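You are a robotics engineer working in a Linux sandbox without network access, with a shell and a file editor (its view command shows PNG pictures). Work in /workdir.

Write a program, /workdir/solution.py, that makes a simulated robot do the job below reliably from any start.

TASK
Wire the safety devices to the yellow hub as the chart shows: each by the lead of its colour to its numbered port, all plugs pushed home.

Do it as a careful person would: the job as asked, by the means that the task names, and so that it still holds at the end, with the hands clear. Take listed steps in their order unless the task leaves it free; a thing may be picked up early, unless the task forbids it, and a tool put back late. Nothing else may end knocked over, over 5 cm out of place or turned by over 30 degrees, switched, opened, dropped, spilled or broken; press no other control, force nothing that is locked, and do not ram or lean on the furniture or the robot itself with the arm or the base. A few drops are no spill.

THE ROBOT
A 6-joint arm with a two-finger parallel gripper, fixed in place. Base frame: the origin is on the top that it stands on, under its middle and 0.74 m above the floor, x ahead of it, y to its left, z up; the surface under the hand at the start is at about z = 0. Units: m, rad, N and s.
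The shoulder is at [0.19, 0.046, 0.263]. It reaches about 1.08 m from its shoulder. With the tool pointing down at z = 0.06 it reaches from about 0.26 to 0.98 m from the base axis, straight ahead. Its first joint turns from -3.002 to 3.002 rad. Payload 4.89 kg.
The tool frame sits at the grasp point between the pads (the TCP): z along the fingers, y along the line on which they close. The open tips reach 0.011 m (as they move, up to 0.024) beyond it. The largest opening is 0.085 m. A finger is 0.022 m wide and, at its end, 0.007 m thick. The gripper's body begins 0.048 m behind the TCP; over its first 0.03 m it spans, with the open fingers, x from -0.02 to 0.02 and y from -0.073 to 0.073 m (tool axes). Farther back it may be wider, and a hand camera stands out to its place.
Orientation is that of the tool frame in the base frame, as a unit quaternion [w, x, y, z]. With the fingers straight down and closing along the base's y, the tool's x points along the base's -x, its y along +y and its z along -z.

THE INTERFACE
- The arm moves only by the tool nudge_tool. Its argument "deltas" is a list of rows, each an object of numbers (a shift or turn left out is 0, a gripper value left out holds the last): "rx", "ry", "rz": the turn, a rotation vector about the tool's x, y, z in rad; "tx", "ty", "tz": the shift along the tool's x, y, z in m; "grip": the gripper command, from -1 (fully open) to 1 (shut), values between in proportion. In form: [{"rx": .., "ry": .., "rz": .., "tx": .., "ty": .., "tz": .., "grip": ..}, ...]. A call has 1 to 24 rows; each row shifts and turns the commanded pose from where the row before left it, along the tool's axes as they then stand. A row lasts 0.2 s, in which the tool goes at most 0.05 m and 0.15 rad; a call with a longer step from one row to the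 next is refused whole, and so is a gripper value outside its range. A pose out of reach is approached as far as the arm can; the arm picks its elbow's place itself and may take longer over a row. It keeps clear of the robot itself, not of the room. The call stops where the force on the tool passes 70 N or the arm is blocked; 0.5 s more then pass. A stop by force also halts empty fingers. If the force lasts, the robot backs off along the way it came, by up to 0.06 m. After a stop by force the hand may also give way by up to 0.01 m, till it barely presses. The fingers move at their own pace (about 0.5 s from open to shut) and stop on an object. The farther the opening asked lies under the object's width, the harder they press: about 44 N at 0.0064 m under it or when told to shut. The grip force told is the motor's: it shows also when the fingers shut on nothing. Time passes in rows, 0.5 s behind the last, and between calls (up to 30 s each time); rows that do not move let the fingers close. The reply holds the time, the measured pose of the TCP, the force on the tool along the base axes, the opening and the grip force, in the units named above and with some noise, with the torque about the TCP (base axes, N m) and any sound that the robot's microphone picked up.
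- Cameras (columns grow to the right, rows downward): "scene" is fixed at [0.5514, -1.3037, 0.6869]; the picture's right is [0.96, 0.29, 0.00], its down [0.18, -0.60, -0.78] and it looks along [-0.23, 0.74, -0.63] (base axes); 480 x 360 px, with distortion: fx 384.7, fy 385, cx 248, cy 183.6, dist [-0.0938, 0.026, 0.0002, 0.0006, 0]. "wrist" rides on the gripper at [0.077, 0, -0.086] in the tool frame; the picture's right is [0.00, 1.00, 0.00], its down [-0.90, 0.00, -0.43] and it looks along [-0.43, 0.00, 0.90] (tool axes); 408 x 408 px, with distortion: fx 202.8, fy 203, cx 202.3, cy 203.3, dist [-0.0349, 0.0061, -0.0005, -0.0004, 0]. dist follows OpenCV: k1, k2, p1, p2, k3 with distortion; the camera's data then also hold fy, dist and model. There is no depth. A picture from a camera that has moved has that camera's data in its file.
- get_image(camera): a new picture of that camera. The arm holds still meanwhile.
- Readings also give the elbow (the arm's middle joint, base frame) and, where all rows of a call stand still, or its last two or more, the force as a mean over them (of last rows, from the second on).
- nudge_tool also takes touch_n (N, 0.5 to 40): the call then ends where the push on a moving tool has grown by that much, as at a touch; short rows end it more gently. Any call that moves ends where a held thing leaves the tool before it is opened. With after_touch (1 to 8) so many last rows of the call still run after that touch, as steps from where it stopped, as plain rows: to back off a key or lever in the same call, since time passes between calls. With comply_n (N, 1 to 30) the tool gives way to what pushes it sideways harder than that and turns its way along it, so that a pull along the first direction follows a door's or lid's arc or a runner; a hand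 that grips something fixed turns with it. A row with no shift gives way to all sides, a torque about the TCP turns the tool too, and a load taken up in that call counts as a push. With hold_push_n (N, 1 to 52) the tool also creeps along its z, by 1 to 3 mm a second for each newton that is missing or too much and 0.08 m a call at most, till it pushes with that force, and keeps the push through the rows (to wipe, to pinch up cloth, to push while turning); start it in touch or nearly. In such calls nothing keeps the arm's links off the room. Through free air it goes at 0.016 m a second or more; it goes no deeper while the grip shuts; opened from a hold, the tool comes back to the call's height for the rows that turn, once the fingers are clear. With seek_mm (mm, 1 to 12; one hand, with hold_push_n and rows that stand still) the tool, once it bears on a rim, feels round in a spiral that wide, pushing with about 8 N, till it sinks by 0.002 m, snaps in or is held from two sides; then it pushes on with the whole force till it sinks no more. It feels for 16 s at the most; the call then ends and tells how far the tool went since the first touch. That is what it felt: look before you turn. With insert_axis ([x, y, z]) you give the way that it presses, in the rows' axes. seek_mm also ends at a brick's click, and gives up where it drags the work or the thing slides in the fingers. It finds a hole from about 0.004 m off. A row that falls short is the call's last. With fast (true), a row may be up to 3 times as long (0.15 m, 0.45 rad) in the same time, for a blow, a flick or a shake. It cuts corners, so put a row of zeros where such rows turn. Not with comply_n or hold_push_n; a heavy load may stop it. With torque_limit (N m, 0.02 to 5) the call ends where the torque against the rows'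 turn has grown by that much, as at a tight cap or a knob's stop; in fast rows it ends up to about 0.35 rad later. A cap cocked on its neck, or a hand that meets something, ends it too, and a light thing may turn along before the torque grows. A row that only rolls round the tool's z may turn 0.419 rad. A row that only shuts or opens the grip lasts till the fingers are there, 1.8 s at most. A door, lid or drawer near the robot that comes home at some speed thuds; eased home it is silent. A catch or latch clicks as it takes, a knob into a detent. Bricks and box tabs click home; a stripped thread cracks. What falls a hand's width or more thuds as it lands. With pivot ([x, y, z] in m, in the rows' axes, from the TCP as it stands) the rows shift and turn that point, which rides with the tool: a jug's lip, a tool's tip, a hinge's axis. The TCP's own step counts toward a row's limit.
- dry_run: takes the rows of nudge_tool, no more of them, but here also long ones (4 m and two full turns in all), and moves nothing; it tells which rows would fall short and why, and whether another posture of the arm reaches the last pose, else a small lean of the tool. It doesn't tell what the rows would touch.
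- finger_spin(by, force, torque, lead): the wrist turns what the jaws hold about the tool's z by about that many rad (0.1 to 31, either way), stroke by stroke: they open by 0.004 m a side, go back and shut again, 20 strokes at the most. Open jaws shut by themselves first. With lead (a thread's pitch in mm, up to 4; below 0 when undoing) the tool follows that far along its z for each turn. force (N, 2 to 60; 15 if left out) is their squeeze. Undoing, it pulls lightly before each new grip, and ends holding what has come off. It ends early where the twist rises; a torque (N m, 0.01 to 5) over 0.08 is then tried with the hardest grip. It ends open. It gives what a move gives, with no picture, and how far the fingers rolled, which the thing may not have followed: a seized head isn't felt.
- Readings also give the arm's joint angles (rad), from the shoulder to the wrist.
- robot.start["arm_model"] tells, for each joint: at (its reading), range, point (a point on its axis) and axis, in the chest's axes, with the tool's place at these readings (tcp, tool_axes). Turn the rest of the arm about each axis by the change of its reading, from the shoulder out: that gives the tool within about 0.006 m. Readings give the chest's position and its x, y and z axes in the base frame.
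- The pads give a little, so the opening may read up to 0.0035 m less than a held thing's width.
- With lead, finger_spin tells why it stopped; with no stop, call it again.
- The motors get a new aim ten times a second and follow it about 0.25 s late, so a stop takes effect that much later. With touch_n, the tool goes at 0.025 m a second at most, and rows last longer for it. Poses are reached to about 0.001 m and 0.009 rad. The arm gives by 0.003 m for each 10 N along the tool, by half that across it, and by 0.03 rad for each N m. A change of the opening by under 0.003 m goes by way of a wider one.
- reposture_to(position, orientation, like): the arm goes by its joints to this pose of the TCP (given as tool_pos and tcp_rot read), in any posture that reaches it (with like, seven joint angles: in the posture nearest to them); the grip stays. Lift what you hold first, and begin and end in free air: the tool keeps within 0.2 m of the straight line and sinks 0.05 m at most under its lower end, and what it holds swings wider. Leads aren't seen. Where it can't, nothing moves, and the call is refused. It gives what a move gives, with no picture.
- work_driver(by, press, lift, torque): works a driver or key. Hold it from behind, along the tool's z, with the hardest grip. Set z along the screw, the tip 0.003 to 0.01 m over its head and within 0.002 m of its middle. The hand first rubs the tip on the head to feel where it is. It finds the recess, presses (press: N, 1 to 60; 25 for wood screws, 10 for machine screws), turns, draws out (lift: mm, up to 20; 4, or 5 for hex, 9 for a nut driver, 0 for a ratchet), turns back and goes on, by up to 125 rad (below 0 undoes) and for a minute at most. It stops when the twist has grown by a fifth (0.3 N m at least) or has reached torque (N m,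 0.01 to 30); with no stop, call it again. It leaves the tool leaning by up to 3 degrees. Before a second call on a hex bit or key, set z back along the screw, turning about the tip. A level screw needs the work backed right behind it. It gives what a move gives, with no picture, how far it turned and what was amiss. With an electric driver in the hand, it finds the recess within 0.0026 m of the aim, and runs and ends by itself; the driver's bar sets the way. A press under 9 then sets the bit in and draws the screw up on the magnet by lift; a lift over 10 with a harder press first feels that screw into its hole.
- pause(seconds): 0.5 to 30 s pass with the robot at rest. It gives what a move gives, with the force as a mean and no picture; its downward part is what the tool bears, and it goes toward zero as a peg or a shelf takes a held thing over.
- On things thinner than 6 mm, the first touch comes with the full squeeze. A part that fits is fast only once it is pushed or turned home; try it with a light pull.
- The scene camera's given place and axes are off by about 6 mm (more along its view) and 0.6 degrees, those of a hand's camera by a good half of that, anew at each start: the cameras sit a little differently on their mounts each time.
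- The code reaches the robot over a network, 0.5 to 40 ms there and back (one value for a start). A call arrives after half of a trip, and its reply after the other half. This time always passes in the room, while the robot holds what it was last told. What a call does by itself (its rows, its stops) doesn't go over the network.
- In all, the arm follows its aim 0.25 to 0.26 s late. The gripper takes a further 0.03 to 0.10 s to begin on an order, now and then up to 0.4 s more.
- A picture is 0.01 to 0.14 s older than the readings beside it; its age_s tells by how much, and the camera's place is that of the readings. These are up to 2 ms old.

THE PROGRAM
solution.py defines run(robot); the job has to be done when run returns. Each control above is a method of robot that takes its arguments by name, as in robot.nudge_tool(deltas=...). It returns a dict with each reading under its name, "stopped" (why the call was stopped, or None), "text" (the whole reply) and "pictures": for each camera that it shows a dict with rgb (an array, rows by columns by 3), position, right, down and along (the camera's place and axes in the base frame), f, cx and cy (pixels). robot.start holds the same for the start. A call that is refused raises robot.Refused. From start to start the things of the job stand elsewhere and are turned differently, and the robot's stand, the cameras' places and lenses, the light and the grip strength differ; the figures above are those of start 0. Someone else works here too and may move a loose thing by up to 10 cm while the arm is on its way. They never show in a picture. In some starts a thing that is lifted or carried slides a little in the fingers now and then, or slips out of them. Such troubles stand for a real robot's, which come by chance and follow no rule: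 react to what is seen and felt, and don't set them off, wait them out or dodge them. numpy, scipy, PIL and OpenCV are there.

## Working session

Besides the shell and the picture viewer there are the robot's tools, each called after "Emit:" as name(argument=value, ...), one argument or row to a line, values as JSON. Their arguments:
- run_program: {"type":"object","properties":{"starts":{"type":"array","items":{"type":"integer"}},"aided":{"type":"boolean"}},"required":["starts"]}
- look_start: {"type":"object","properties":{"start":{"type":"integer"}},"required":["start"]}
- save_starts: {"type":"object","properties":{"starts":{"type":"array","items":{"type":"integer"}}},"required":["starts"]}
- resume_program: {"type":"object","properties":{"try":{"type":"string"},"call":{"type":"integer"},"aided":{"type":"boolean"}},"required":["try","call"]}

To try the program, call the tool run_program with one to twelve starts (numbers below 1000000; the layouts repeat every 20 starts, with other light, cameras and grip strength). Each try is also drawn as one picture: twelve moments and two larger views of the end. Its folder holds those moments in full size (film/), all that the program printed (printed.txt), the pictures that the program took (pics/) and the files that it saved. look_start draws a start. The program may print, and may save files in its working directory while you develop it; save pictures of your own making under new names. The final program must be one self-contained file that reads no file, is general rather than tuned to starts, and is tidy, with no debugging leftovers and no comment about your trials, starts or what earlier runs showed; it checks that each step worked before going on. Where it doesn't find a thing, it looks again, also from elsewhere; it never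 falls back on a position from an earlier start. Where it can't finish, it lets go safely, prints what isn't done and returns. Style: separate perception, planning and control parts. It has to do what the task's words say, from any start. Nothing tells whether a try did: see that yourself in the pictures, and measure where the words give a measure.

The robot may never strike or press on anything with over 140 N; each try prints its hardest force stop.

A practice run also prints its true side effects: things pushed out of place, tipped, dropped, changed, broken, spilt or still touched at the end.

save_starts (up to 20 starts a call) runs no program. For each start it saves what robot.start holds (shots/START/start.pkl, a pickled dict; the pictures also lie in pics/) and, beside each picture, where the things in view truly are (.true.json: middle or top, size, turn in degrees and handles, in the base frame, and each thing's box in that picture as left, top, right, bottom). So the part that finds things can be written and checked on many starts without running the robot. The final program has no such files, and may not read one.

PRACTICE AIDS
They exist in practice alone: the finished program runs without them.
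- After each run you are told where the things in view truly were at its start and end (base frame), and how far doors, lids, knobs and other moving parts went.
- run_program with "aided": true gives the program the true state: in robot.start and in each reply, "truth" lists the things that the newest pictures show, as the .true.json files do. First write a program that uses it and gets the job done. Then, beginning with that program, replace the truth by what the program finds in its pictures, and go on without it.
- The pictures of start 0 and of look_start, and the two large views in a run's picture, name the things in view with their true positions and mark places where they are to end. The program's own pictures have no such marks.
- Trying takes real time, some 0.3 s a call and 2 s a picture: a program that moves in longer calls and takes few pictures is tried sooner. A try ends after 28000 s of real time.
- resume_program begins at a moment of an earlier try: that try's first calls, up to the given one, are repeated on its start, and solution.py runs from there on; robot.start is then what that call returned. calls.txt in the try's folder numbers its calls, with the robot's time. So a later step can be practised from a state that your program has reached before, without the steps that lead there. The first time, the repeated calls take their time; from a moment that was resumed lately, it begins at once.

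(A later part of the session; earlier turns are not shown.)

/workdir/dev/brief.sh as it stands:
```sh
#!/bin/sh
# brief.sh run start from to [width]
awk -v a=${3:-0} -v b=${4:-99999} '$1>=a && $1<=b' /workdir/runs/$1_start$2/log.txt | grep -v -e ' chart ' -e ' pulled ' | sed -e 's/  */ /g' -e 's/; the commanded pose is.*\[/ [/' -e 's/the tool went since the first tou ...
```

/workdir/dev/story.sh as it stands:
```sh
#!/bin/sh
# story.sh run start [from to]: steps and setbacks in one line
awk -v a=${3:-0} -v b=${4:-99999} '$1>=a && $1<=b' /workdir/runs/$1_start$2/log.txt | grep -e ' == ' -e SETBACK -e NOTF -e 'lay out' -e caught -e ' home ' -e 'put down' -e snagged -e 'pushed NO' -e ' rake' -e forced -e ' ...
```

Emit:
run_program(
  starts=[8,17,1,7,16,9,19,0,2,4,5,6],
  aided=true,
)

```text
start 8: the program ran to its end; ended at 824 s after 460 calls; force stops 0; side effects: none; picture: runs/014_start8/film.png
truly, at the start (base frame, m): red lead middle [0.125, -0.868, 0.003]; red plug middle [0.217, -0.945, 0.007], turned 60.0 degrees; red plug middle [0.238, -0.908, 0.007], turned 60.0 degrees; green lead middle [0.169, -0.239, 0.003]; green plug middle [0.284, -0.273, 0.007], turned 84.0 degrees; green plug middle [0.289, -0.232, 0.007], turned 84.0 degrees; blue lead middle [0.29, -0.787, 0.004]; blue plug middle [0.404, -0.823, 0.007], turned 85.0 degrees; blue plug middle [0.408, -0.781, 0.007], turned 85.0 degrees; orange lead middle [0.203, -0.099, 0.003]; orange plug middle [0.322, -0.084, 0.007], turned 107.0 degrees; orange plug middle [0.31, -0.044, 0.007], turned 107.0 degrees; white lead middle [0.172, -0.777, 0.003]; white plug middle [0.292, -0.772, 0.007], turned 103.0 degrees; white plug middle [0.283, -0.731, 0.007], turned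 103.0 degrees; purple lead middle [0.281, -0.195, 0.003]
truly, at the end (base frame, m): red lead middle [0.221, -0.612, 0.15]; red plug middle [0.292, -0.57, 0.055], turned 28.0 degrees; red plug middle [0.18, -0.677, 0.055], turned 92.0 degrees; green lead middle [0.2, -0.529, 0.118]; green plug middle [0.18, -0.61, 0.055], turned -37.0 degrees; green plug middle [0.292, -0.49, 0.055], turned 89.0 degrees; blue lead middle [0.233, -0.519, 0.095]; blue plug middle [0.18, -0.543, 0.055], turned 88.0 degrees; blue plug middle [0.292, -0.61, 0.055], turned 104.0 degrees; orange lead middle [0.203, -0.41, 0.147]; orange plug middle [0.18, -0.476, 0.055], turned 107.0 degrees; orange plug middle [0.292, -0.41, 0.055], turned 134.0 degrees; white lead middle [0.254, -0.49, 0.071]; white plug middle [0.291, -0.53, 0.055], turned 92.0 degrees; white plug middle [0.18, -0.41, 0.055], turned 180.0 degrees; purple lead middle [0.247, -0.378, 0.149]

start 17: the program ran to its end; ended at 678 s after 396 calls; force stops 0; side effects: none; picture: runs/014_start17/film.png
truly, at the start (base frame, m): red lead middle [0.795, -0.582, 0.003]; red plug middle [0.879, -0.498, 0.007], turned 145.0 degrees; red plug middle [0.845, -0.474, 0.007], turned 145.0 degrees; green lead middle [0.386, -0.024, 0.007]; green plug middle [0.484, 0.051, 0.008], turned 135.0 degrees; green plug middle [0.451, 0.073, 0.007], turned 138.0 degrees; blue lead middle [0.79, -0.39, 0.003]; blue plug middle [0.868, -0.299, 0.007], turned 150.0 degrees; blue plug middle [0.832, -0.278, 0.007], turned 150.0 degrees; orange lead middle [0.244, 0.087, 0.003]; orange plug middle [0.324, 0.176, 0.007], turned 148.0 degrees; orange plug middle [0.288, 0.198, 0.007], turned 148.0 degrees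; white lead middle [0.644, -0.407, 0.003]; white plug middle [0.747, -0.37, 0.007], turned 102.0 degrees; white plug middle [0.738, -0.329, 0.007], turned 102.0 degrees; purple lead middle [0.38, 0.038, 0.006]
truly, at the end (base frame, m): red lead middle [0.628, -0.282, 0.152]; red plug middle [0.61, -0.196, 0.055], turned 88.0 degrees; red plug middle [0.607, -0.351, 0.055], turned 137.0 degrees; green lead middle [0.527, -0.226, 0.145]; green plug middle [0.553, -0.14, 0.055], turned 134.0 degrees; green plug middle [0.559, -0.304, 0.055], turned 141.0 degrees; blue lead middle [0.58, -0.282, 0.154]; blue plug middle [0.638, -0.224, 0.055], turned 138.0 degrees; blue plug middle [0.512, -0.257, 0.055], turned 132.0 degrees; orange lead middle [0.437, -0.153, 0.143]; orange plug middle [0.465, -0.209, 0.055], turned 140.0 degrees; orange plug middle [0.497, -0.083, 0.055], turned -165.0 degrees; white lead middle [0.489, -0.208, 0.124]; white plug middle [0.417, -0.162, 0.055], turned 133.0 degrees; white plug middle [0.581, -0.168, 0.055], turned 134.0 degrees; purple lead middle [0.435, -0.135, 0.09]

start 1: the program ran to its end; ended at 714 s after 424 calls; force stops 0; side effects: none; picture: runs/014_start1/film.png
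truly, at the start (base frame, m): red lead middle [0.072, -0.91, 0.003]; red plug middle [0.187, -0.942, 0.007], turned 85.0 degrees; red plug middle [0.191, -0.9, 0.007], turned 85.0 degrees; green lead middle [0.258, -0.294, 0.01]; green plug middle [0.376, -0.318, 0.008], turned 91.0 degrees; green plug middle [0.374, -0.276, 0.007], turned 92.0 degrees; blue lead middle [0.239, -0.896, 0.003]; blue plug middle [0.359, -0.892, 0.007], turned 102.0 degrees; blue plug middle [0.351, -0.851, 0.007], turned 102.0 degrees; orange lead middle [0.231, -0.096, 0.003]; orange plug middle [0.35, -0.077, 0.007], turned 109.0 degrees; orange plug middle [0.336, -0.038, 0.007], turned 109.0 degrees; white lead middle [0.118, -0.798, 0.003]; white plug middle [0.237, -0.815, 0.007], turned 92.0 degrees; white plug middle [0.236, -0.773, 0.007], turned 92.0 degrees; purple lead middle [0.287, -0.222, 0.003]
truly, at the end (base frame, m): red lead middle [0.236, -0.635, 0.155]; red plug middle [0.292, -0.57, 0.055], turned 44.0 degrees; red plug middle [0.18, -0.678, 0.055], turned 90.0 degrees; green lead middle [0.25, -0.514, 0.114]; green plug middle [0.179, -0.61, 0.055], turned 70.0 degrees; green plug middle [0.292, -0.49, 0.055], turned 113.0 degrees; blue lead middle [0.217, -0.629, 0.07]; blue plug middle [0.292, -0.61, 0.055], turned 90.0 degrees; blue plug middle [0.18, -0.544, 0.055], turned 89.0 degrees; orange lead middle [0.207, -0.416, 0.155]; orange plug middle [0.18, -0.477, 0.055], turned 91.0 degrees; orange plug middle [0.292, -0.41, 0.055], turned 103.0 degrees; white lead middle [0.199, -0.497, 0.117]; white plug middle [0.18, -0.41, 0.055], turned 47.0 degrees; white plug middle [0.292, -0.53, 0.055], turned 91.0 degrees; purple lead middle [0.239, -0.391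, 0.156]

start 7: the program ran to its end; ended at 800 s after 480 calls; force stops 0; side effects: none; picture: runs/014_start7/film.png
truly, at the start (base frame, m): red lead middle [0.841, -0.6, 0.003]; red plug middle [0.88, -0.487, 0.007], turned 171.0 degrees; red plug middle [0.838, -0.481, 0.007], turned 171.0 degrees; green lead middle [0.329, -0.021, 0.003]; green plug middle [0.424, 0.053, 0.007], turned 138.0 degrees; green plug middle [0.393, 0.081, 0.007], turned 138.0 degrees; blue lead middle [0.73, -0.429, 0.003]; blue plug middle [0.844, -0.391, 0.007], turned 118.0 degrees; blue plug middle [0.824, -0.354, 0.007], turned 118.0 degrees; orange lead middle [0.294, 0.087, 0.003]; orange plug middle [0.365, 0.184, 0.007], turned 153.0 degrees; orange plug middle [0.328, 0.203, 0.007], turned 153.0 degrees; white lead middle [0.607, -0.477, 0.004]; white plug middle [0.703, -0.404, 0.008], turned 136.0 degrees; white plug middle [0.672, -0.376, 0.007], turned 137.0 degrees; purple lead middle [0.226, 0.008, 0.005]
truly, at the end (base frame, m): red lead middle [0.623, -0.281, 0.154]; red plug middle [0.61, -0.196, 0.055], turned 92.0 degrees; red plug middle [0.606, -0.352, 0.055], turned 131.0 degrees; green lead middle [0.529, -0.229, 0.147]; green plug middle [0.553, -0.14, 0.055], turned 135.0 degrees; green plug middle [0.559, -0.304, 0.055], turned 169.0 degrees; blue lead middle [0.577, -0.288, 0.145]; blue plug middle [0.638, -0.224, 0.055], turned 85.0 degrees; blue plug middle [0.512, -0.257, 0.055], turned 135.0 degrees; orange lead middle [0.423, -0.152, 0.098]; orange plug middle [0.465, -0.209, 0.055], turned 134.0 degrees; orange plug middle [0.496, -0.083, 0.055], turned -134.0 degrees; white lead middle [0.49, -0.21, 0.122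]; white plug middle [0.417, -0.162, 0.055], turned 90.0 degrees; white plug middle [0.581, -0.168, 0.055], turned 137.0 degrees; purple lead middle [0.431, -0.123, 0.109]

start 16: the program ran to its end; ended at 683 s after 409 calls; force stops 0; side effects: none; picture: runs/014_start16/film.png
truly, at the start (base frame, m): red lead middle [0.192, -0.959, 0.003]; red plug middle [0.309, -0.985, 0.007], turned 88.0 degrees; red plug middle [0.31, -0.943, 0.007], turned 88.0 degrees; green lead middle [0.297, -0.262, 0.004]; green plug middle [0.386, -0.341, 0.007], turned 56.0 degrees; green plug middle [0.409, -0.306, 0.007], turned 56.0 degrees; blue lead middle [0.269, -0.841, 0.003]; blue plug middle [0.389, -0.853, 0.007], turned 94.0 degrees; blue plug middle [0.385, -0.811, 0.007], turned 94.0 degrees; orange lead middle [0.3, -0.138, 0.003]; orange plug middle [0.415, -0.102, 0.007], turned 117.0 degrees; orange plug middle [0.395, -0.065, 0.007], turned 117.0 degrees; white lead middle [0.147, -0.821, 0.004]; white plug middle [0.267, -0.808, 0.008], turned 106.0 degrees; white plug middle [0.255, -0.767, 0.007], turned 107.0 degrees; purple lead middle [0.295, -0.262, 0.008]
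truly, at the end (base frame, m): red lead middle [0.244, -0.642, 0.152]; red plug middle [0.292, -0.57, 0.055], turned 43.0 degrees; red plug middle [0.18, -0.678, 0.055], turned 87.0 degrees; green lead middle [0.213, -0.536, 0.15]; green plug middle [0.291, -0.49, 0.055], turned 91.0 degrees; green plug middle [0.18, -0.61, 0.055], turned 132.0 degrees; blue lead middle [0.21, -0.608, 0.155]; blue plug middle [0.292, -0.61, 0.055], turned 94.0 degrees; blue plug middle [0.18, -0.543, 0.055], turned 90.0 degrees; orange lead middle [0.206, -0.393, 0.126]; orange plug middle [0.292, -0.41, 0.055], turned -91.0 degrees; orange plug middle [0.18, -0.476, 0.055], turned 92.0 degrees; white lead middle [0.197, -0.497, 0.12]; white plug middle [0.18, -0.41, 0.055], turned 39.0 degrees; white plug middle [0.292, -0.53, 0.055], turned 91.0 degrees; purple lead middle [0.258, -0.368, 0.141]

start 9: the program ran to its end; ended at 730 s after 416 calls; force stops 0; side effects: none; picture: runs/014_start9/film.png
truly, at the start (base frame, m): red lead middle [0.821, -0.619, 0.003]; red plug middle [0.859, -0.505, 0.007], turned 172.0 degrees; red plug middle [0.817, -0.499, 0.007], turned 172.0 degrees; green lead middle [0.285, -0.122, 0.003]; green plug middle [0.364, -0.028, 0.007], turned 165.0 degrees; green plug middle [0.324, -0.017, 0.007], turned 165.0 degrees; blue lead middle [0.727, -0.523, 0.005]; blue plug middle [0.806, -0.432, 0.007], turned 150.0 degrees; blue plug middle [0.77, -0.41, 0.007], turned 150.0 degrees; orange lead middle [0.177, 0.183, 0.003]; orange plug middle [0.296, 0.198, 0.007], turned 107.0 degrees; orange plug middle [0.284, 0.238, 0.007], turned 107.0 degrees; white lead middle [0.748, -0.439, 0.003]; white plug middle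 [0.824, -0.346, 0.007], turned 151.0 degrees; white plug middle [0.788, -0.326, 0.007], turned 151.0 degrees; purple lead middle [0.348, 0.06, 0.003]
truly, at the end (base frame, m): red lead middle [0.59, -0.276, 0.151]; red plug middle [0.61, -0.196, 0.055], turned 91.0 degrees; red plug middle [0.607, -0.352, 0.055], turned 131.0 degrees; green lead middle [0.529, -0.229, 0.148]; green plug middle [0.553, -0.14, 0.055], turned 132.0 degrees; green plug middle [0.56, -0.304, 0.055], turned 92.0 degrees; blue lead middle [0.543, -0.205, 0.133]; blue plug middle [0.511, -0.256, 0.055], turned 132.0 degrees; blue plug middle [0.638, -0.224, 0.055], turned -177.0 degrees; orange lead middle [0.45, -0.174, 0.088]; orange plug middle [0.497, -0.083, 0.055], turned 75.0 degrees; orange plug middle [0.464, -0.209, 0.055], turned 135.0 degrees; white lead middle [0.528, -0.18, 0.102]; white plug middle [0.418, -0.162, 0.055], turned 90.0 degrees; white plug middle [0.581, -0.168, 0.055], turned 133.0 degrees; purple lead middle [0.443, -0.105, 0.153]

start 19: the program ran to its end; ended at 807 s after 521 calls; force stops 0; side effects: none; picture: runs/014_start19/film.png
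truly, at the start (base frame, m): red lead middle [0.087, -0.908, 0.003]; red plug middle [0.181, -0.982, 0.007], turned 62.0 degrees; red plug middle [0.2, -0.944, 0.007], turned 62.0 degrees; green lead middle [0.293, -0.212, 0.009]; green plug middle [0.404, -0.254, 0.007], turned 78.0 degrees; green plug middle [0.413, -0.213, 0.007], turned 78.0 degrees; blue lead middle [0.11, -0.815, 0.003]; blue plug middle [0.215, -0.872, 0.007], turned 72.0 degrees; blue plug middle [0.229, -0.832, 0.007], turned 72.0 degrees; orange lead middle [0.27, -0.116, 0.003]; orange plug middle [0.39, -0.109, 0.007], turned 103.0 degrees; orange plug middle [0.38, -0.068, 0.007], turned 103.0 degrees; white lead middle [0.264, -0.716, 0.009]; white plug middle [0.38, -0.699, 0.007], turned 105.0 degrees; white plug middle [0.374, -0.666, 0.008], turned 104.0 degrees; purple lead middle [0.218, -0.207, 0.003]
truly, at the end (base frame, m): red lead middle [0.215, -0.621, 0.102]; red plug middle [0.293, -0.57, 0.055], turned -74.0 degrees; red plug middle [0.18, -0.678, 0.055], turned 90.0 degrees; green lead middle [0.211, -0.537, 0.149]; green plug middle [0.292, -0.49, 0.055], turned 90.0 degrees; green plug middle [0.18, -0.61, 0.055], turned 135.0 degrees; blue lead middle [0.195, -0.608, 0.084]; blue plug middle [0.292, -0.61, 0.055], turned -45.0 degrees; blue plug middle [0.18, -0.544, 0.055], turned 91.0 degrees; orange lead middle [0.202, -0.392, 0.121]; orange plug middle [0.18, -0.476, 0.055], turned 89.0 degrees; orange plug middle [0.292, -0.41, 0.055], turned 50.0 degrees; white lead middle [0.2, -0.499, 0.123]; white plug middle [0.18, -0.41, 0.055], turned 47.0 degrees; white plug middle [0.291, -0.53, 0.055], turned 89.0 degrees; purple lead middle [0.251, -0.359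, 0.142]

start 0: the program ran to its end; ended at 677 s after 399 calls; force stops 0; side effects: none; picture: runs/014_start0/film.png
truly, at the start (base frame, m): red lead middle [0.292, -0.932, 0.003]; red plug middle [0.406, -0.896, 0.007], turned 118.0 degrees; red plug middle [0.386, -0.858, 0.007], turned 118.0 degrees; green lead middle [0.289, -0.238, 0.003]; green plug middle [0.401, -0.264, 0.007], turned 78.0 degrees; green plug middle [0.41, -0.223, 0.007], turned 78.0 degrees; blue lead middle [0.102, -0.9, 0.003]; blue plug middle [0.216, -0.863, 0.007], turned 118.0 degrees; blue plug middle [0.196, -0.826, 0.007], turned 118.0 degrees; orange lead middle [0.303, -0.004, 0.003]; orange plug middle [0.394, -0.083, 0.007], turned 59.0 degrees; orange plug middle [0.415, -0.047, 0.007], turned 59.0 degrees; white lead middle [0.257, -0.74, 0.003]; white plug middle [0.372, -0.766, 0.007], turned 81.0 degrees; white plug middle [0.378, -0.725, 0.007], turned 81.0 degrees; purple lead middle [0.225, -0.161, 0.003]
truly, at the end (base frame, m): red lead middle [0.238, -0.63, 0.154]; red plug middle [0.292, -0.57, 0.055], turned 27.0 degrees; red plug middle [0.18, -0.677, 0.055], turned 86.0 degrees; green lead middle [0.219, -0.547, 0.149]; green plug middle [0.292, -0.49, 0.055], turned 91.0 degrees; green plug middle [0.18, -0.61, 0.055], turned 135.0 degrees; blue lead middle [0.196, -0.618, 0.123]; blue plug middle [0.292, -0.61, 0.055], turned 3.0 degrees; blue plug middle [0.18, -0.543, 0.055], turned 90.0 degrees; orange lead middle [0.193, -0.393, 0.103]; orange plug middle [0.18, -0.476, 0.055], turned 88.0 degrees; orange plug middle [0.292, -0.41, 0.055], turned 49.0 degrees; white lead middle [0.196, -0.495, 0.124]; white plug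 middle [0.18, -0.41, 0.055], turned 43.0 degrees; white plug middle [0.291, -0.53, 0.055], turned 86.0 degrees; purple lead middle [0.206, -0.368, 0.092]

start 2: the program ran to its end; ended at 911 s after 551 calls; force stops 0; side effects: none; picture: runs/014_start2/film.png
truly, at the start (base frame, m): red lead middle [0.085, -0.941, 0.003]; red plug middle [0.203, -0.956, 0.007], turned 93.0 degrees; red plug middle [0.201, -0.914, 0.007], turned 93.0 degrees; green lead middle [0.232, -0.299, 0.007]; green plug middle [0.347, -0.337, 0.007], turned 85.0 degrees; green plug middle [0.351, -0.295, 0.007], turned 85.0 degrees; blue lead middle [0.244, -0.798, 0.003]; blue plug middle [0.352, -0.759, 0.007], turned 110.0 degrees; blue plug middle [0.337, -0.719, 0.007], turned 110.0 degrees; orange lead middle [0.189, -0.041, 0.003]; orange plug middle [0.305, -0.072, 0.007], turned 85.0 degrees; orange plug middle [0.309, -0.03, 0.007], turned 85.0 degrees; white lead middle [0.092, -0.737, 0.003]; white plug middle [0.196, -0.782, 0.007], turned 63.0 degrees; white plug middle [0.215, -0.744, 0.007], turned 63.0 degrees; purple lead middle [0.23, -0.156, 0.003]
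truly, at the end (base frame, m): red lead middle [0.165, -0.612, 0.152]; red plug middle [0.243, -0.57, 0.055], turned 43.0 degrees; red plug middle [0.13, -0.678, 0.055], turned 85.0 degrees; green lead middle [0.162, -0.533, 0.146]; green plug middle [0.242, -0.49, 0.055], turned 94.0 degrees; green plug middle [0.13, -0.61, 0.055], turned 135.0 degrees; blue lead middle [0.159, -0.623, 0.138]; blue plug middle [0.242, -0.61, 0.055], turned 56.0 degrees; blue plug middle [0.13, -0.544, 0.055], turned 90.0 degrees; orange lead middle [0.141, -0.42, 0.098]; orange plug middle [0.242, -0.41, 0.055], turned -78.0 degrees; orange plug middle [0.13, -0.477, 0.055], turned 95.0 degrees; white lead middle [0.144, -0.497, 0.077]; white plug middle [0.13, -0.41, 0.055], turned 49.0 degrees; white plug middle [0.241, -0.53, 0.055], turned 88.0 degrees; purple lead middle [0.139, -0.423, 0.091]

start 4: the program ran to its end; ended at 1462 s after 814 calls; force stops 0; side effects: none; picture: runs/014_start4/film.png
truly, at the start (base frame, m): red lead middle [0.123, -0.878, 0.003]; red plug middle [0.21, -0.955, 0.007], turned 52.0 degrees; red plug middle [0.236, -0.922, 0.007], turned 52.0 degrees; green lead middle [0.135, -0.274, 0.003]; green plug middle [0.255, -0.262, 0.007], turned 109.0 degrees; green plug middle [0.242, -0.222, 0.007], turned 109.0 degrees; blue lead middle [0.282, -0.773, 0.003]; blue plug middle [0.392, -0.821, 0.007], turned 77.0 degrees; blue plug middle [0.402, -0.78, 0.007], turned 77.0 degrees; orange lead middle [0.212, -0.063, 0.005]; orange plug middle [0.322, -0.02, 0.007], turned -72.0 degrees; orange plug middle [0.311, -0.004, 0.009], turned -53.0 degrees; white lead middle [0.295, -0.727, 0.008]; white plug middle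 [0.409, -0.692, 0.007], turned 118.0 degrees; white plug middle [0.389, -0.655, 0.007], turned 118.0 degrees; purple lead middle [0.251, -0.155, 0.003]
truly, at the end (base frame, m): red lead middle [0.235, -0.639, 0.152]; red plug middle [0.291, -0.57, 0.055], turned 47.0 degrees; red plug middle [0.179, -0.678, 0.055], turned 90.0 degrees; green lead middle [0.21, -0.513, 0.121]; green plug middle [0.179, -0.61, 0.055], turned 102.0 degrees; green plug middle [0.292, -0.49, 0.055], turned 87.0 degrees; blue lead middle [0.213, -0.627, 0.121]; blue plug middle [0.292, -0.609, 0.056], turned 45.0 degrees; blue plug middle [0.179, -0.543, 0.055], turned 89.0 degrees; orange lead middle [0.219, -0.49, 0.078]; orange plug middle [0.291, -0.41, 0.055], turned 105.0 degrees; orange plug middle [0.179, -0.476, 0.055], turned -89.0 degrees; white lead middle [0.225, -0.493, 0.063]; white plug middle [0.179, -0.41, 0.055], turned 46.0 degrees; white plug middle [0.291, -0.53, 0.055], turned 90.0 degrees; purple lead middle [0.239, -0.353, 0.051]

start 5: the program ran to its end; ended at 2449 s after 1439 calls; force stops 2, the hardest at 87 N; side effects: none; picture: runs/014_start5/film.png
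truly, at the start (base frame, m): red lead middle [0.73, -0.578, 0.003]; red plug middle [0.82, -0.499, 0.007], turned 141.0 degrees; red plug middle [0.787, -0.473, 0.007], turned 141.0 degrees; green lead middle [0.318, -0.037, 0.003]; green plug middle [0.41, 0.04, 0.007], turned 140.0 degrees; green plug middle [0.378, 0.067, 0.007], turned 140.0 degrees; blue lead middle [0.774, -0.441, 0.005]; blue plug middle [0.884, -0.391, 0.007], turned 124.0 degrees; blue plug middle [0.86, -0.357, 0.007], turned 128.0 degrees; orange lead middle [0.269, 0.107, 0.003]; orange plug middle [0.342, 0.202, 0.007], turned 152.0 degrees; orange plug middle [0.305, 0.222, 0.007], turned 152.0 degrees; white lead middle [0.788, -0.368, 0.003]; white plug middle [0.845, -0.26, 0.007], turned 163.0 degrees; white plug middle [0.804, -0.25, 0.007], turned 162.0 degrees; purple lead middle [0.369, 0.047, 0.004]
truly, at the end (base frame, m): red lead middle [0.58, -0.258, 0.113]; red plug middle [0.609, -0.197, 0.055], turned -136.0 degrees; red plug middle [0.606, -0.352, 0.055], turned 133.0 degrees; green lead middle [0.554, -0.196, 0.072]; green plug middle [0.552, -0.14, 0.055], turned -90.0 degrees; green plug middle [0.559, -0.304, 0.055], turned 134.0 degrees; blue lead middle [0.612, -0.271, 0.083]; blue plug middle [0.511, -0.258, 0.055], turned 90.0 degrees; blue plug middle [0.637, -0.225, 0.055], turned 137.0 degrees; orange lead middle [0.537, -0.171, 0.087]; orange plug middle [0.496, -0.084, 0.055], turned 76.0 degrees; orange plug middle [0.464, -0.21, 0.055], turned 43.0 degrees; white lead middle [0.5, -0.185, 0.091]; white plug middle [0.416, -0.162, 0.056], turned 90.0 degrees; white plug middle [0.581, -0.169, 0.055], turned 137.0 degrees; purple lead middle [0.446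, -0.165, 0.092]

start 6: the program ran to its end; ended at 822 s after 492 calls; force stops 0; side effects: none; picture: runs/014_start6/film.png
truly, at the start (base frame, m): red lead middle [0.834, -0.476, 0.003]; red plug middle [0.949, -0.452, 0.007], turned 114.0 degrees; red plug middle [0.936, -0.412, 0.007], turned 113.0 degrees; green lead middle [0.396, 0.006, 0.007]; green plug middle [0.496, 0.09, 0.007], turned 163.0 degrees; green plug middle [0.448, 0.056, 0.007], turned 157.0 degrees; blue lead middle [0.746, -0.519, 0.006]; blue plug middle [0.825, -0.429, 0.007], turned 148.0 degrees; blue plug middle [0.792, -0.409, 0.008], turned 148.0 degrees; orange lead middle [0.188, -0.011, 0.003]; orange plug middle [0.233, 0.1, 0.007], turned 168.0 degrees; orange plug middle [0.192, 0.109, 0.007], turned 168.0 degrees; white lead middle [0.785, -0.396, 0.003]; white plug middle [0.852, -0.297, 0.007], turned 156.0 degrees; white plug middle [0.814, -0.28, 0.007], turned 156.0 degrees; purple lead middle [0.289, -0.004, 0.003]
truly, at the end (base frame, m): red lead middle [0.592, -0.277, 0.153]; red plug middle [0.609, -0.197, 0.055], turned 89.0 degrees; red plug middle [0.607, -0.351, 0.055], turned 137.0 degrees; green lead middle [0.526, -0.227, 0.12]; green plug middle [0.553, -0.14, 0.055], turned 139.0 degrees; green plug middle [0.559, -0.304, 0.055], turned 72.0 degrees; blue lead middle [0.553, -0.202, 0.109]; blue plug middle [0.512, -0.257, 0.055], turned 136.0 degrees; blue plug middle [0.639, -0.224, 0.055], turned 162.0 degrees; orange lead middle [0.435, -0.145, 0.131]; orange plug middle [0.464, -0.21, 0.055], turned 136.0 degrees; orange plug middle [0.497, -0.083, 0.055], turned -89.0 degrees; white lead middle [0.529, -0.179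, 0.094]; white plug middle [0.417, -0.162, 0.055], turned 45.0 degrees; white plug middle [0.581, -0.168, 0.055], turned 137.0 degrees; purple lead middle [0.432, -0.067, 0.12]
```

```bash
cd /workdir; cp -r src tmp/src_v4; for s in 5 4 2 19 8 7 6 9 1 0 16 17; do echo "## $s"; sh dev/story.sh 014 $s; cat runs/014_start$s/printed.txt | head -5; done
```

```text
## 5
31p11 purple [];92p19 caught 1;107p21 orange [];176p31 white [];211p38 white [2];279p46 orange [9];315p53 purple [11];329p58 rake;332p58 rake;338p58 blocked;357p63 rake;360p63 rake;367p63 blocked;389p68 rake;392p68 rake;398p68 blocked;458p83 rake;462p83 rake;468p83 blocked;471p83 NOTFOUND;478p86 lay out again;495p86 caught 1;502p86 caught 2;514p86 caught 3;524p86 caught 2;539p86 caught 3;551p86 caught 2;554p86 forced;560p86 70N;568p86 put;583p89 seat orange 9 True 0.43 -0.5;583p89 seat orange 5 True 0.28 0.5;583p89 purple [];652p99 red [];725p109 blue [];793p119 green [];817p126 turned;826p126 put;850p134 rake;854p134 rake;882p136 green [3];949p144 caught 1;955p144 caught 2;960p144 caught 2;976p144 blue [8];1008p151 red [6];1051p161 orange [];1074p168 moved;1076p168 SETBACK3 slip;1152p184 seat green 7 True 0.33 -0.5;1152p184 orange [5];1172p192 notthere;1221p208 notthere;1254p220 notthere;1296p236 notthere;1298p236 purple [11];1316p244 notthere;1364p259 moved;1431p276 green [3];1450p276 caught 2;1482p277 caught 1;1493p277 caught 3;1506p277 caught 3;1517p277 caught 2;1527p277 caught 2;1529p277 forced;1534p277 70N;1541p280 seat red 1 True 0.24 -1.0;1541p280 green [7];1576p285 moved;1603p291 notthere;1651p298 rake;1659p298 rake;1665p298 blocked;1721p315 moved;1722p315 NOTFOUND;1733p318 lay out again;1742p318 fingers did not get around seated p;1779p323 arm fell short of its goal;1787p323 put;1795p326 seat blue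 8 True 0.25 -1.0;1795p326 seat red 1 False 0.52 2.5;1795p326 red [6];1812p331 rake;1816p331 rake;1822p331 blocked;1840p336 rake;1844p336 rake;1851p336 blocked;1888p343 NO;1890p345 sweep;1917p348 orange [5];1947p360 notthere;1979p372 notthere;2023p388 notthere;2067p404 notthere;2068p404 NOTFOUND;2118p408 NO;2121p409 sweep;2151p409 NO;2153p410 sweep;2182p410 NO;2183p410 notin;2193p410 put;2204p413 orange [];2271p423 orange [9];2309p430 blue [0];2349p433 green [7];2393p440 blue [8];
## 4
30p11 purple [];101p21 orange [];128p26 put;146p31 rake;192p34 NO;230p36 white [];278p43 white [2];344p51 orange [9];378p58 purple [11];393p63 grip failed 0.0229;394p63 SETBACK3 slip;417p75 NOTFOUND;424p78 lay out again;432p78 fingers did not get around seated plu;464p83 rake;469p83 rake;490p83 put;526p90 red [];604p100 blue [];673p110 green [];694p115 rake;697p115 rake;703p115 blocked;741p122 green [3];799p136 notthere;858p148 NOTFOUND;936p160 green [7];974p171 rake;982p171 rake;999p171 grip failed 0.0013;1023p176 rake;1027p176 rake;1037p176 blocked;1105p192 notthere;1181p209 rake;1188p209 rake;1195p209 blocked;1198p209 NOTFOUND;1206p212 lay out again;1214p212 fingers did not get around seated p;1223p214 NOTFOUND;1239p217 lay out again;1295p218 blue [8];1322p225 NO;1328p225 red [6];1381p235 home 4 3.0 -0.1;1388p238 green [7];1440p248 home 4 3.0 -0.2;1452p248 home 1 2.5 -0.6;
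## 2
28p11 purple [];96p21 orange [];122p26 put;192p36 white [];233p43 white [2];306p51 orange [9];322p56 rake;326p56 rake;331p56 blocked;351p61 rake;354p61 rake;359p61 blocked;383p65 moved;417p72 rake;420p72 rake;426p72 blocked;429p72 NOTFOUND;437p75 lay out again;509p81 plug did not come up with fingers 0.0;512p81 purple [11];546p88 red [];617p98 blue [];683p108 green [];717p115 green [3];733p120 slip;799p128 blue [8];829p135 red [6];872p145 orange [9];
## 19
30p11 purple [];44p16 rake;47p16 rake;53p16 blocked;68p21 rake;72p21 rake;79p21 blocked;149p31 orange [];217p41 white [];252p48 white [2];315p56 orange [9];352p63 purple [11];366p68 rake;369p68 rake;397p70 red [];432p77 NO;482p80 blue [];497p85 rake;500p85 rake;506p85 blocked;521p90 rake;524p90 rake;530p90 blocked;547p95 rake;551p95 rake;609p100 green [];646p107 green [3];709p115 blue [8];743p122 red [6];775p129 NO;796p132 home 3 2.0 -0.6;
## 8
31p11 purple [];103p21 orange [];179p31 white [];198p36 rake;223p38 white [2];288p46 orange [9];324p53 purple [11];350p58 rake;354p58 rake;360p58 blocked;406p65 red [];480p75 blue [];550p85 green [];582p92 NO;612p94 sweep;635p94 NO;664p94 green [3];728p102 blue [8];760p109 red [6];813p119 home 3 4.5 -3.9;
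## 7
29p11 purple [];44p16 rake;48p16 rake;67p16 put;94p21 put;108p26 rake;158p29 NO;173p31 orange [];239p41 white [];277p48 white [2];346p56 orange [9];380p63 purple [11];397p68 rake;401p68 rake;428p70 red [];499p80 blue [];572p90 green [];597p95 rake;600p95 rake;605p95 blocked;630p100 rake;633p100 rake;658p102 green [3];721p110 blue [8];754p117 red [6];
## 6
28p11 purple [];104p21 orange [];126p26 put;143p31 rake;146p31 rake;153p31 blocked;173p36 rake;177p36 rake;183p36 blocked;260p46 white [];300p53 white [2];367p61 orange [9];402p68 purple [11];425p75 turned;434p75 put;478p85 red [];512p92 NO;567p95 blue [];637p105 green [];652p110 rake;676p112 green [3];740p120 blue [8];775p127 red [6];
## 9
30p11 purple [];99p21 orange [];169p31 white [];205p38 white [2];274p46 orange [9];307p53 purple [11];341p60 red [];414p70 blue [];479p78 caught 1;484p78 caught 2;490p78 caught 2;508p80 green [];548p87 green [3];624p95 blue [8];661p102 red [6];720p112 home 4 2.0 -0.1;
## 1
30p11 purple [];100p21 orange [];174p31 white [];213p38 white [2];281p46 orange [9];296p51 rake;299p51 rake;325p53 purple [11];366p60 red [];382p65 rake;386p65 rake;452p70 blue [];518p80 green [];552p87 green [3];612p95 blue [8];646p102 red [6];674p111 rake;678p111 rake;
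## 0
29p11 purple [];98p21 orange [];166p31 white [];213p38 white [2];278p46 orange [9];312p53 purple [11];348p60 red [];419p70 blue [];486p80 green [];522p87 green [3];589p95 blue [8];604p100 rake;608p100 rake;635p102 red [6];
## 16
29p11 purple [];99p21 orange [];167p31 white [];207p38 white [2];273p46 orange [9];286p51 rake;289p51 rake;314p53 purple [11];348p60 red [];418p70 blue [];485p80 green [];520p87 green [3];580p95 caught 1;585p95 caught 2;591p95 caught 2;606p95 blue [8];638p102 red [6];
## 17
29p11 purple [];99p21 orange [];170p31 white [];210p38 white [2];278p46 orange [9];313p53 purple [11];328p58 rake;354p60 red [];428p70 blue [];495p80 green [];530p87 green [3];598p95 blue [8];631p102 red [6];
```

View /workdir/runs/014_start5/film.png

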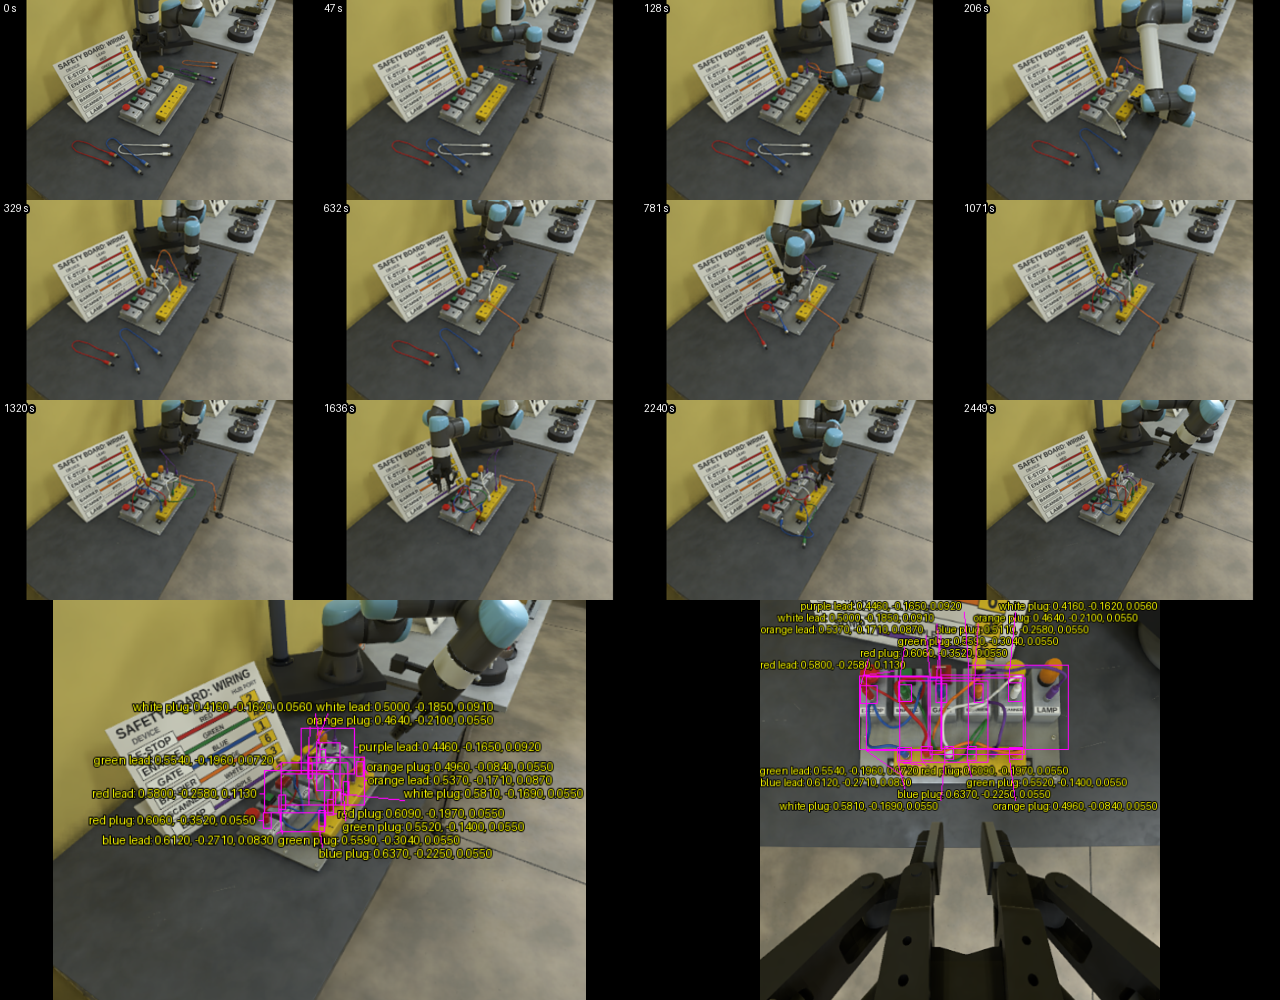

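```bash
cd /workdir; sh dev/brief.sh 014 5 310 590 150; cat dev/crop.py; cat dev/show2.py
```

```text
 310.8 p53 * [-2.0, -1.6, 20.8]
 312.5 p53 ease 0.1 [-2.9 -1.2 1.7]
 312.5 p53 firm -19.7 True
 315.3 p53 == purple [11]
 319.8 p55 see purple | 11 232 7 y-6 s-0 q0.88 
 324.5 p57 see purple | 11 232 8 y-6 s1 q0.89 
 326.9 p58 hov purple | 11 232 7 y-6 s-0 q0.87 last 0.87
 329.6 p58 * row 2: the force on the tool changed by as much as was asked; the com [0.9, 0.3, 0.6]
 329.6 p58 touched [0.0008 0.0007 0.0108] [0.9 0.3 0.6]
 329.6 p58 rake
 332.7 p58 * row 3: the force on the tool changed by as much as was asked; the com [0.5, -0.5, 3.3]
 332.7 p58 touched [-0.0003 0.0003 0.0127] [ 0.5 -0.5 3.3]
 332.7 p58 rake
 333.8 p58 * [-1.9, -1.0, 16.2]
 337.8 p58 * row 3: the force on the tool changed by as much as was asked; the com [0.3, -0.9, 1.3]
 337.8 p58 touched [0.0006 0.0003 0.0127] [ 0.3 -0.9 1.3]
 338.7 p58 grasp 1.5 s85 r-0 m6.0 w29 off [-0.3 0.2 13.7] [-0.6 -0.6 -0.3]
 338.7 p58 SETBACK the fingers did not get around the plug
 341.4 p58 == purple [11]
 344.3 p60 see purple | 11 233 7 y-7 s-0 q0.83 
 352.8 p62 see purple | 11 233 8 y-6 s0 q0.89 
 355.1 p63 hov purple | 11 233 8 y-6 s1 q0.88 last 0.88
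 357.8 p63 * row 3: the force on the tool changed by as much as was asked; the com [-0.8, 0.3, 0.7]
 357.8 p63 touched [-0.0006 0.0006 0.0111] [-0.8 0.3 0.7]
 357.8 p63 rake
 360.9 p63 * row 3: the force on the tool changed by as much as was asked; the com [0.5, -0.6, 2.3]
 360.9 p63 touched [-0.0004 0.0005 0.0127] [ 0.5 -0.6 2.3]
 360.9 p63 rake
 366.2 p63 * row 3: the force on the tool changed by as much as was asked; the com [-0.2, 0.5, 0.0]
 366.2 p63 touched [ 0.0004 -0.0006 0.0128] [-0.2 0.5 0. ]
 367.1 p63 grasp 2.4 s85 r-0 m5.0 w29 off [ 0.5 -0.3 13.8] [0.8 0.2 0. ]
 367.1 p63 SETBACK the fingers did not get around the plug
 369.8 p63 == purple [11]
 373.2 p65 see purple | 11 234 6 y-7 s-0 q0.78 
 381.0 p67 see purple | 11 234 9 y-6 s2 q0.89 
 386.4 p68 hov purple | 11 234 9 y-7 s1 q0.88 last 0.87
 389.3 p68 * row 3: the force on the tool changed by as much as was asked; the com [-0.3, -0.1, -0.3]
 389.3 p68 touched [-0.0003 -0.0004 0.009 ] [-0.3 -0.1 -0.3]
 389.3 p68 rake
 392.6 p68 * row 4: the force on the tool changed by as much as was asked; the com [0.3, 0.1, -0.3]
 392.6 p68 touched [-0.0001 0.0006 0.0121] [ 0.3 0.1 -0.3]
 392.6 p68 rake
 393.6 p68 * [-2.7, -1.0, 8.2]
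 397.7 p68 * row 4: the force on the tool changed by as much as was asked; the com [-0.6, -0.6, 2.0]
 397.7 p68 touched [0.0004 0.0004 0.0116] [-0.6 -0.6 2. ]
 398.7 p68 grasp 2.7 s85 r-7 m5.0 w29 off [ 1.2 0.1 12.6] [-0.2 -0.1 -0.2]
 398.7 p68 SETBACK the fingers did not get around the plug
 401.4 p68 == purple [11]
 404.1 p70 see purple | 11 236 7 y-8 s-0 q0.73 
 411.6 p72 see purple | 11 235 6 y-6 s0 q0.74 
 419.6 p74 see purple 
 423.2 p76 see purple | 11 237 7 y-13 s0 q0.76 
 433.0 p78 see purple | 11 235 7 y-3 s0 q0.75 
 444.1 p80 see purple 
 450.2 p82 see purple | 11 236 8 y-8 s1 q0.89 
 455.6 p83 hov purple | 11 236 8 y-8 s2 q0.87 last 0.81
 458.6 p83 * row 4: the force on the tool changed by as much as was asked; the com [-0.6, 0.3, -0.3]
 458.6 p83 touched [-0.0008 -0.001 0.0053] [-0.6 0.3 -0.3]
 458.6 p83 rake
 462.3 p83 * row 5: the force on the tool changed by as much as was asked; the com [-0.3, -1.1, 0.9]
 462.3 p83 touched [0.0009 0.0004 0.0061] [-0.3 -1.1 0.9]
 462.3 p83 rake
 468.0 p83 * row 6: the force on the tool changed by as much as was asked; the com [0.9, 0.4, 0.7]
 468.0 p83 touched [-0.0001 0.0008 0.0036] [0.9 0.4 0.7]
 468.9 p83 grasp 3.4 s75 r7 m3.0 w29 off [0.3 0.7 4.9] [ 0.2 -1. 0.3]
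 468.9 p83 SETBACK the fingers did not get around the plug
 471.6 p83 == purple [11]
 471.6 p83 NOTFOUND the loose plug could not be picked up
 478.5 p86 seat purple 11 True 0.9 1.0
 478.5 p86 seat orange 9 True 0.91 0.0
 478.5 p86 seat white 10 True 0.9 -0.5
 478.5 p86 seat white 2 True 0.87 -1.5
 478.5 p86 seat orange 5 True 0.9 -0.5
 478.5 p86 lay out again
 490.2 p86 * heard: pop [-0.5, -0.8, -0.7]
 495.1 p86 * row 8: the force on the tool changed by as much as was asked; the com [1.0, 0.8, -1.2]
 495.1 p86 caught 1 [ 1. 0.8 -1.2] [-0.01, 0.05, 0.0]
 502.2 p86 * row 5: the force on the tool changed by as much as was asked; the com [1.8, -1.7, -2.3]
 502.2 p86 caught 2 [ 1.8 -1.7 -2.3] [0.03, 0.03, 0.04]
 514.5 p86 * row 7: the force on the tool changed by as much as was asked; the com [-0.3, 0.4, -3.1]
 514.5 p86 caught 3 [-0.3 0.4 -3.1] [-0.02, 0.01, -0.01]
 524.5 p86 * row 7: the force on the tool changed by as much as was asked; the com [0.4, -2.5, -1.0]
 524.5 p86 caught 2 [ 0.4 -2.5 -1. ] [0.06, 0.0, -0.04]
 539.2 p86 * row 5: the force on the tool changed by as much as was asked; the com [-1.0, -1.1, -2.3]
 539.2 p86 caught 3 [-1. -1.1 -2.3] [0.0, 0.0, -0.01]
 551.9 p86 * row 11: the force on the tool changed by as much as was asked; the co [-1.2, -3.5, -1.8]
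 551.9 p86 caught 2 [-1.2 -3.5 -1.8] [0.06, 0.03, 0.01]
 554.8 p86 forced
 560.3 p86 * row 20: the force on the tool passed its limit at 87 N (the readings [-1.8, -10.1, -7.6]
 560.3 p86 SETBACK the arm was row 20: the force on the tool passed its limit at 87 N (the readings are from after the stop); the commanded pose is no
 561.4 p86 * heard: pop [-2.7, -8.9, -15.2]
 562.8 p86 * heard: pop [-0.1, -0.1, -0.8]
 568.6 p86 * row 6: the force on the tool changed by as much as was asked; the com [0.3, -0.8, 1.4]
 568.6 p86 put down [0.04 0.2589 0.0304]
 583.0 p89 seat orange 9 True 0.43 -0.5
 583.0 p89 seat white 10 True 0.88 -1.5
 583.0 p89 seat white 2 True 0.87 -1.5
 583.0 p89 seat orange 5 True 0.28 0.5
 583.0 p89 == purple []
 587.1 p91 see purple | 83 224 6 y22 s0 q0.86 | 46 257 17 y94 s-16 q0.84 
import sys; sys.path.insert(0,'/workdir/dev')
from lib import *
# crop.py run cols k x0,y0,x1,y1 s:n,n ...
run=sys.argv[1]; cols=int(sys.argv[2]); k=float(sys.argv[3]); x0,y0,x1,y1=map(int,sys.argv[4].split(',')); ims=[]
for a in sys.argv[5:]:
    s,ns=a.split(':')
    for n in ns.split(','):
        v=rv(run,int(s),int(n)); im=bgr(v.rgb[y0:y1,x0:x1],k); cv2.putText(im,'s%s p%s %.0fs'%(s,n,v.time),(4,12),0,0.45,(0,255,255),1); ims.append(im)
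sheet('/workdir/tmp/show.png',ims,cols)
import sys; sys.path.insert(0,'/workdir/dev')
from lib import *
# show2.py run cols k  s:n,n,n s:n,n
run=sys.argv[1]; cols=int(sys.argv[2]); k=float(sys.argv[3]); ims=[]
for a in sys.argv[4:]:
    s,ns=a.split(':')
    for n in ns.split(','):
        v=rv(run,int(s),int(n)); im=bgr(v.rgb,k); cv2.putText(im,'s%s p%s %.0fs'%(s,n,v.time),(4,im.shape[0]-8),0,0.5,(0,255,255),1); ims.append(im)
sheet('/workdir/tmp/show.png',ims,cols)
```

```bash
cd /workdir; python3 dev/crop.py 014 3 2 90,50,320,270 5:58,68,56 2:56,61,72 4:115,171,209
```

```text
(no output)
```

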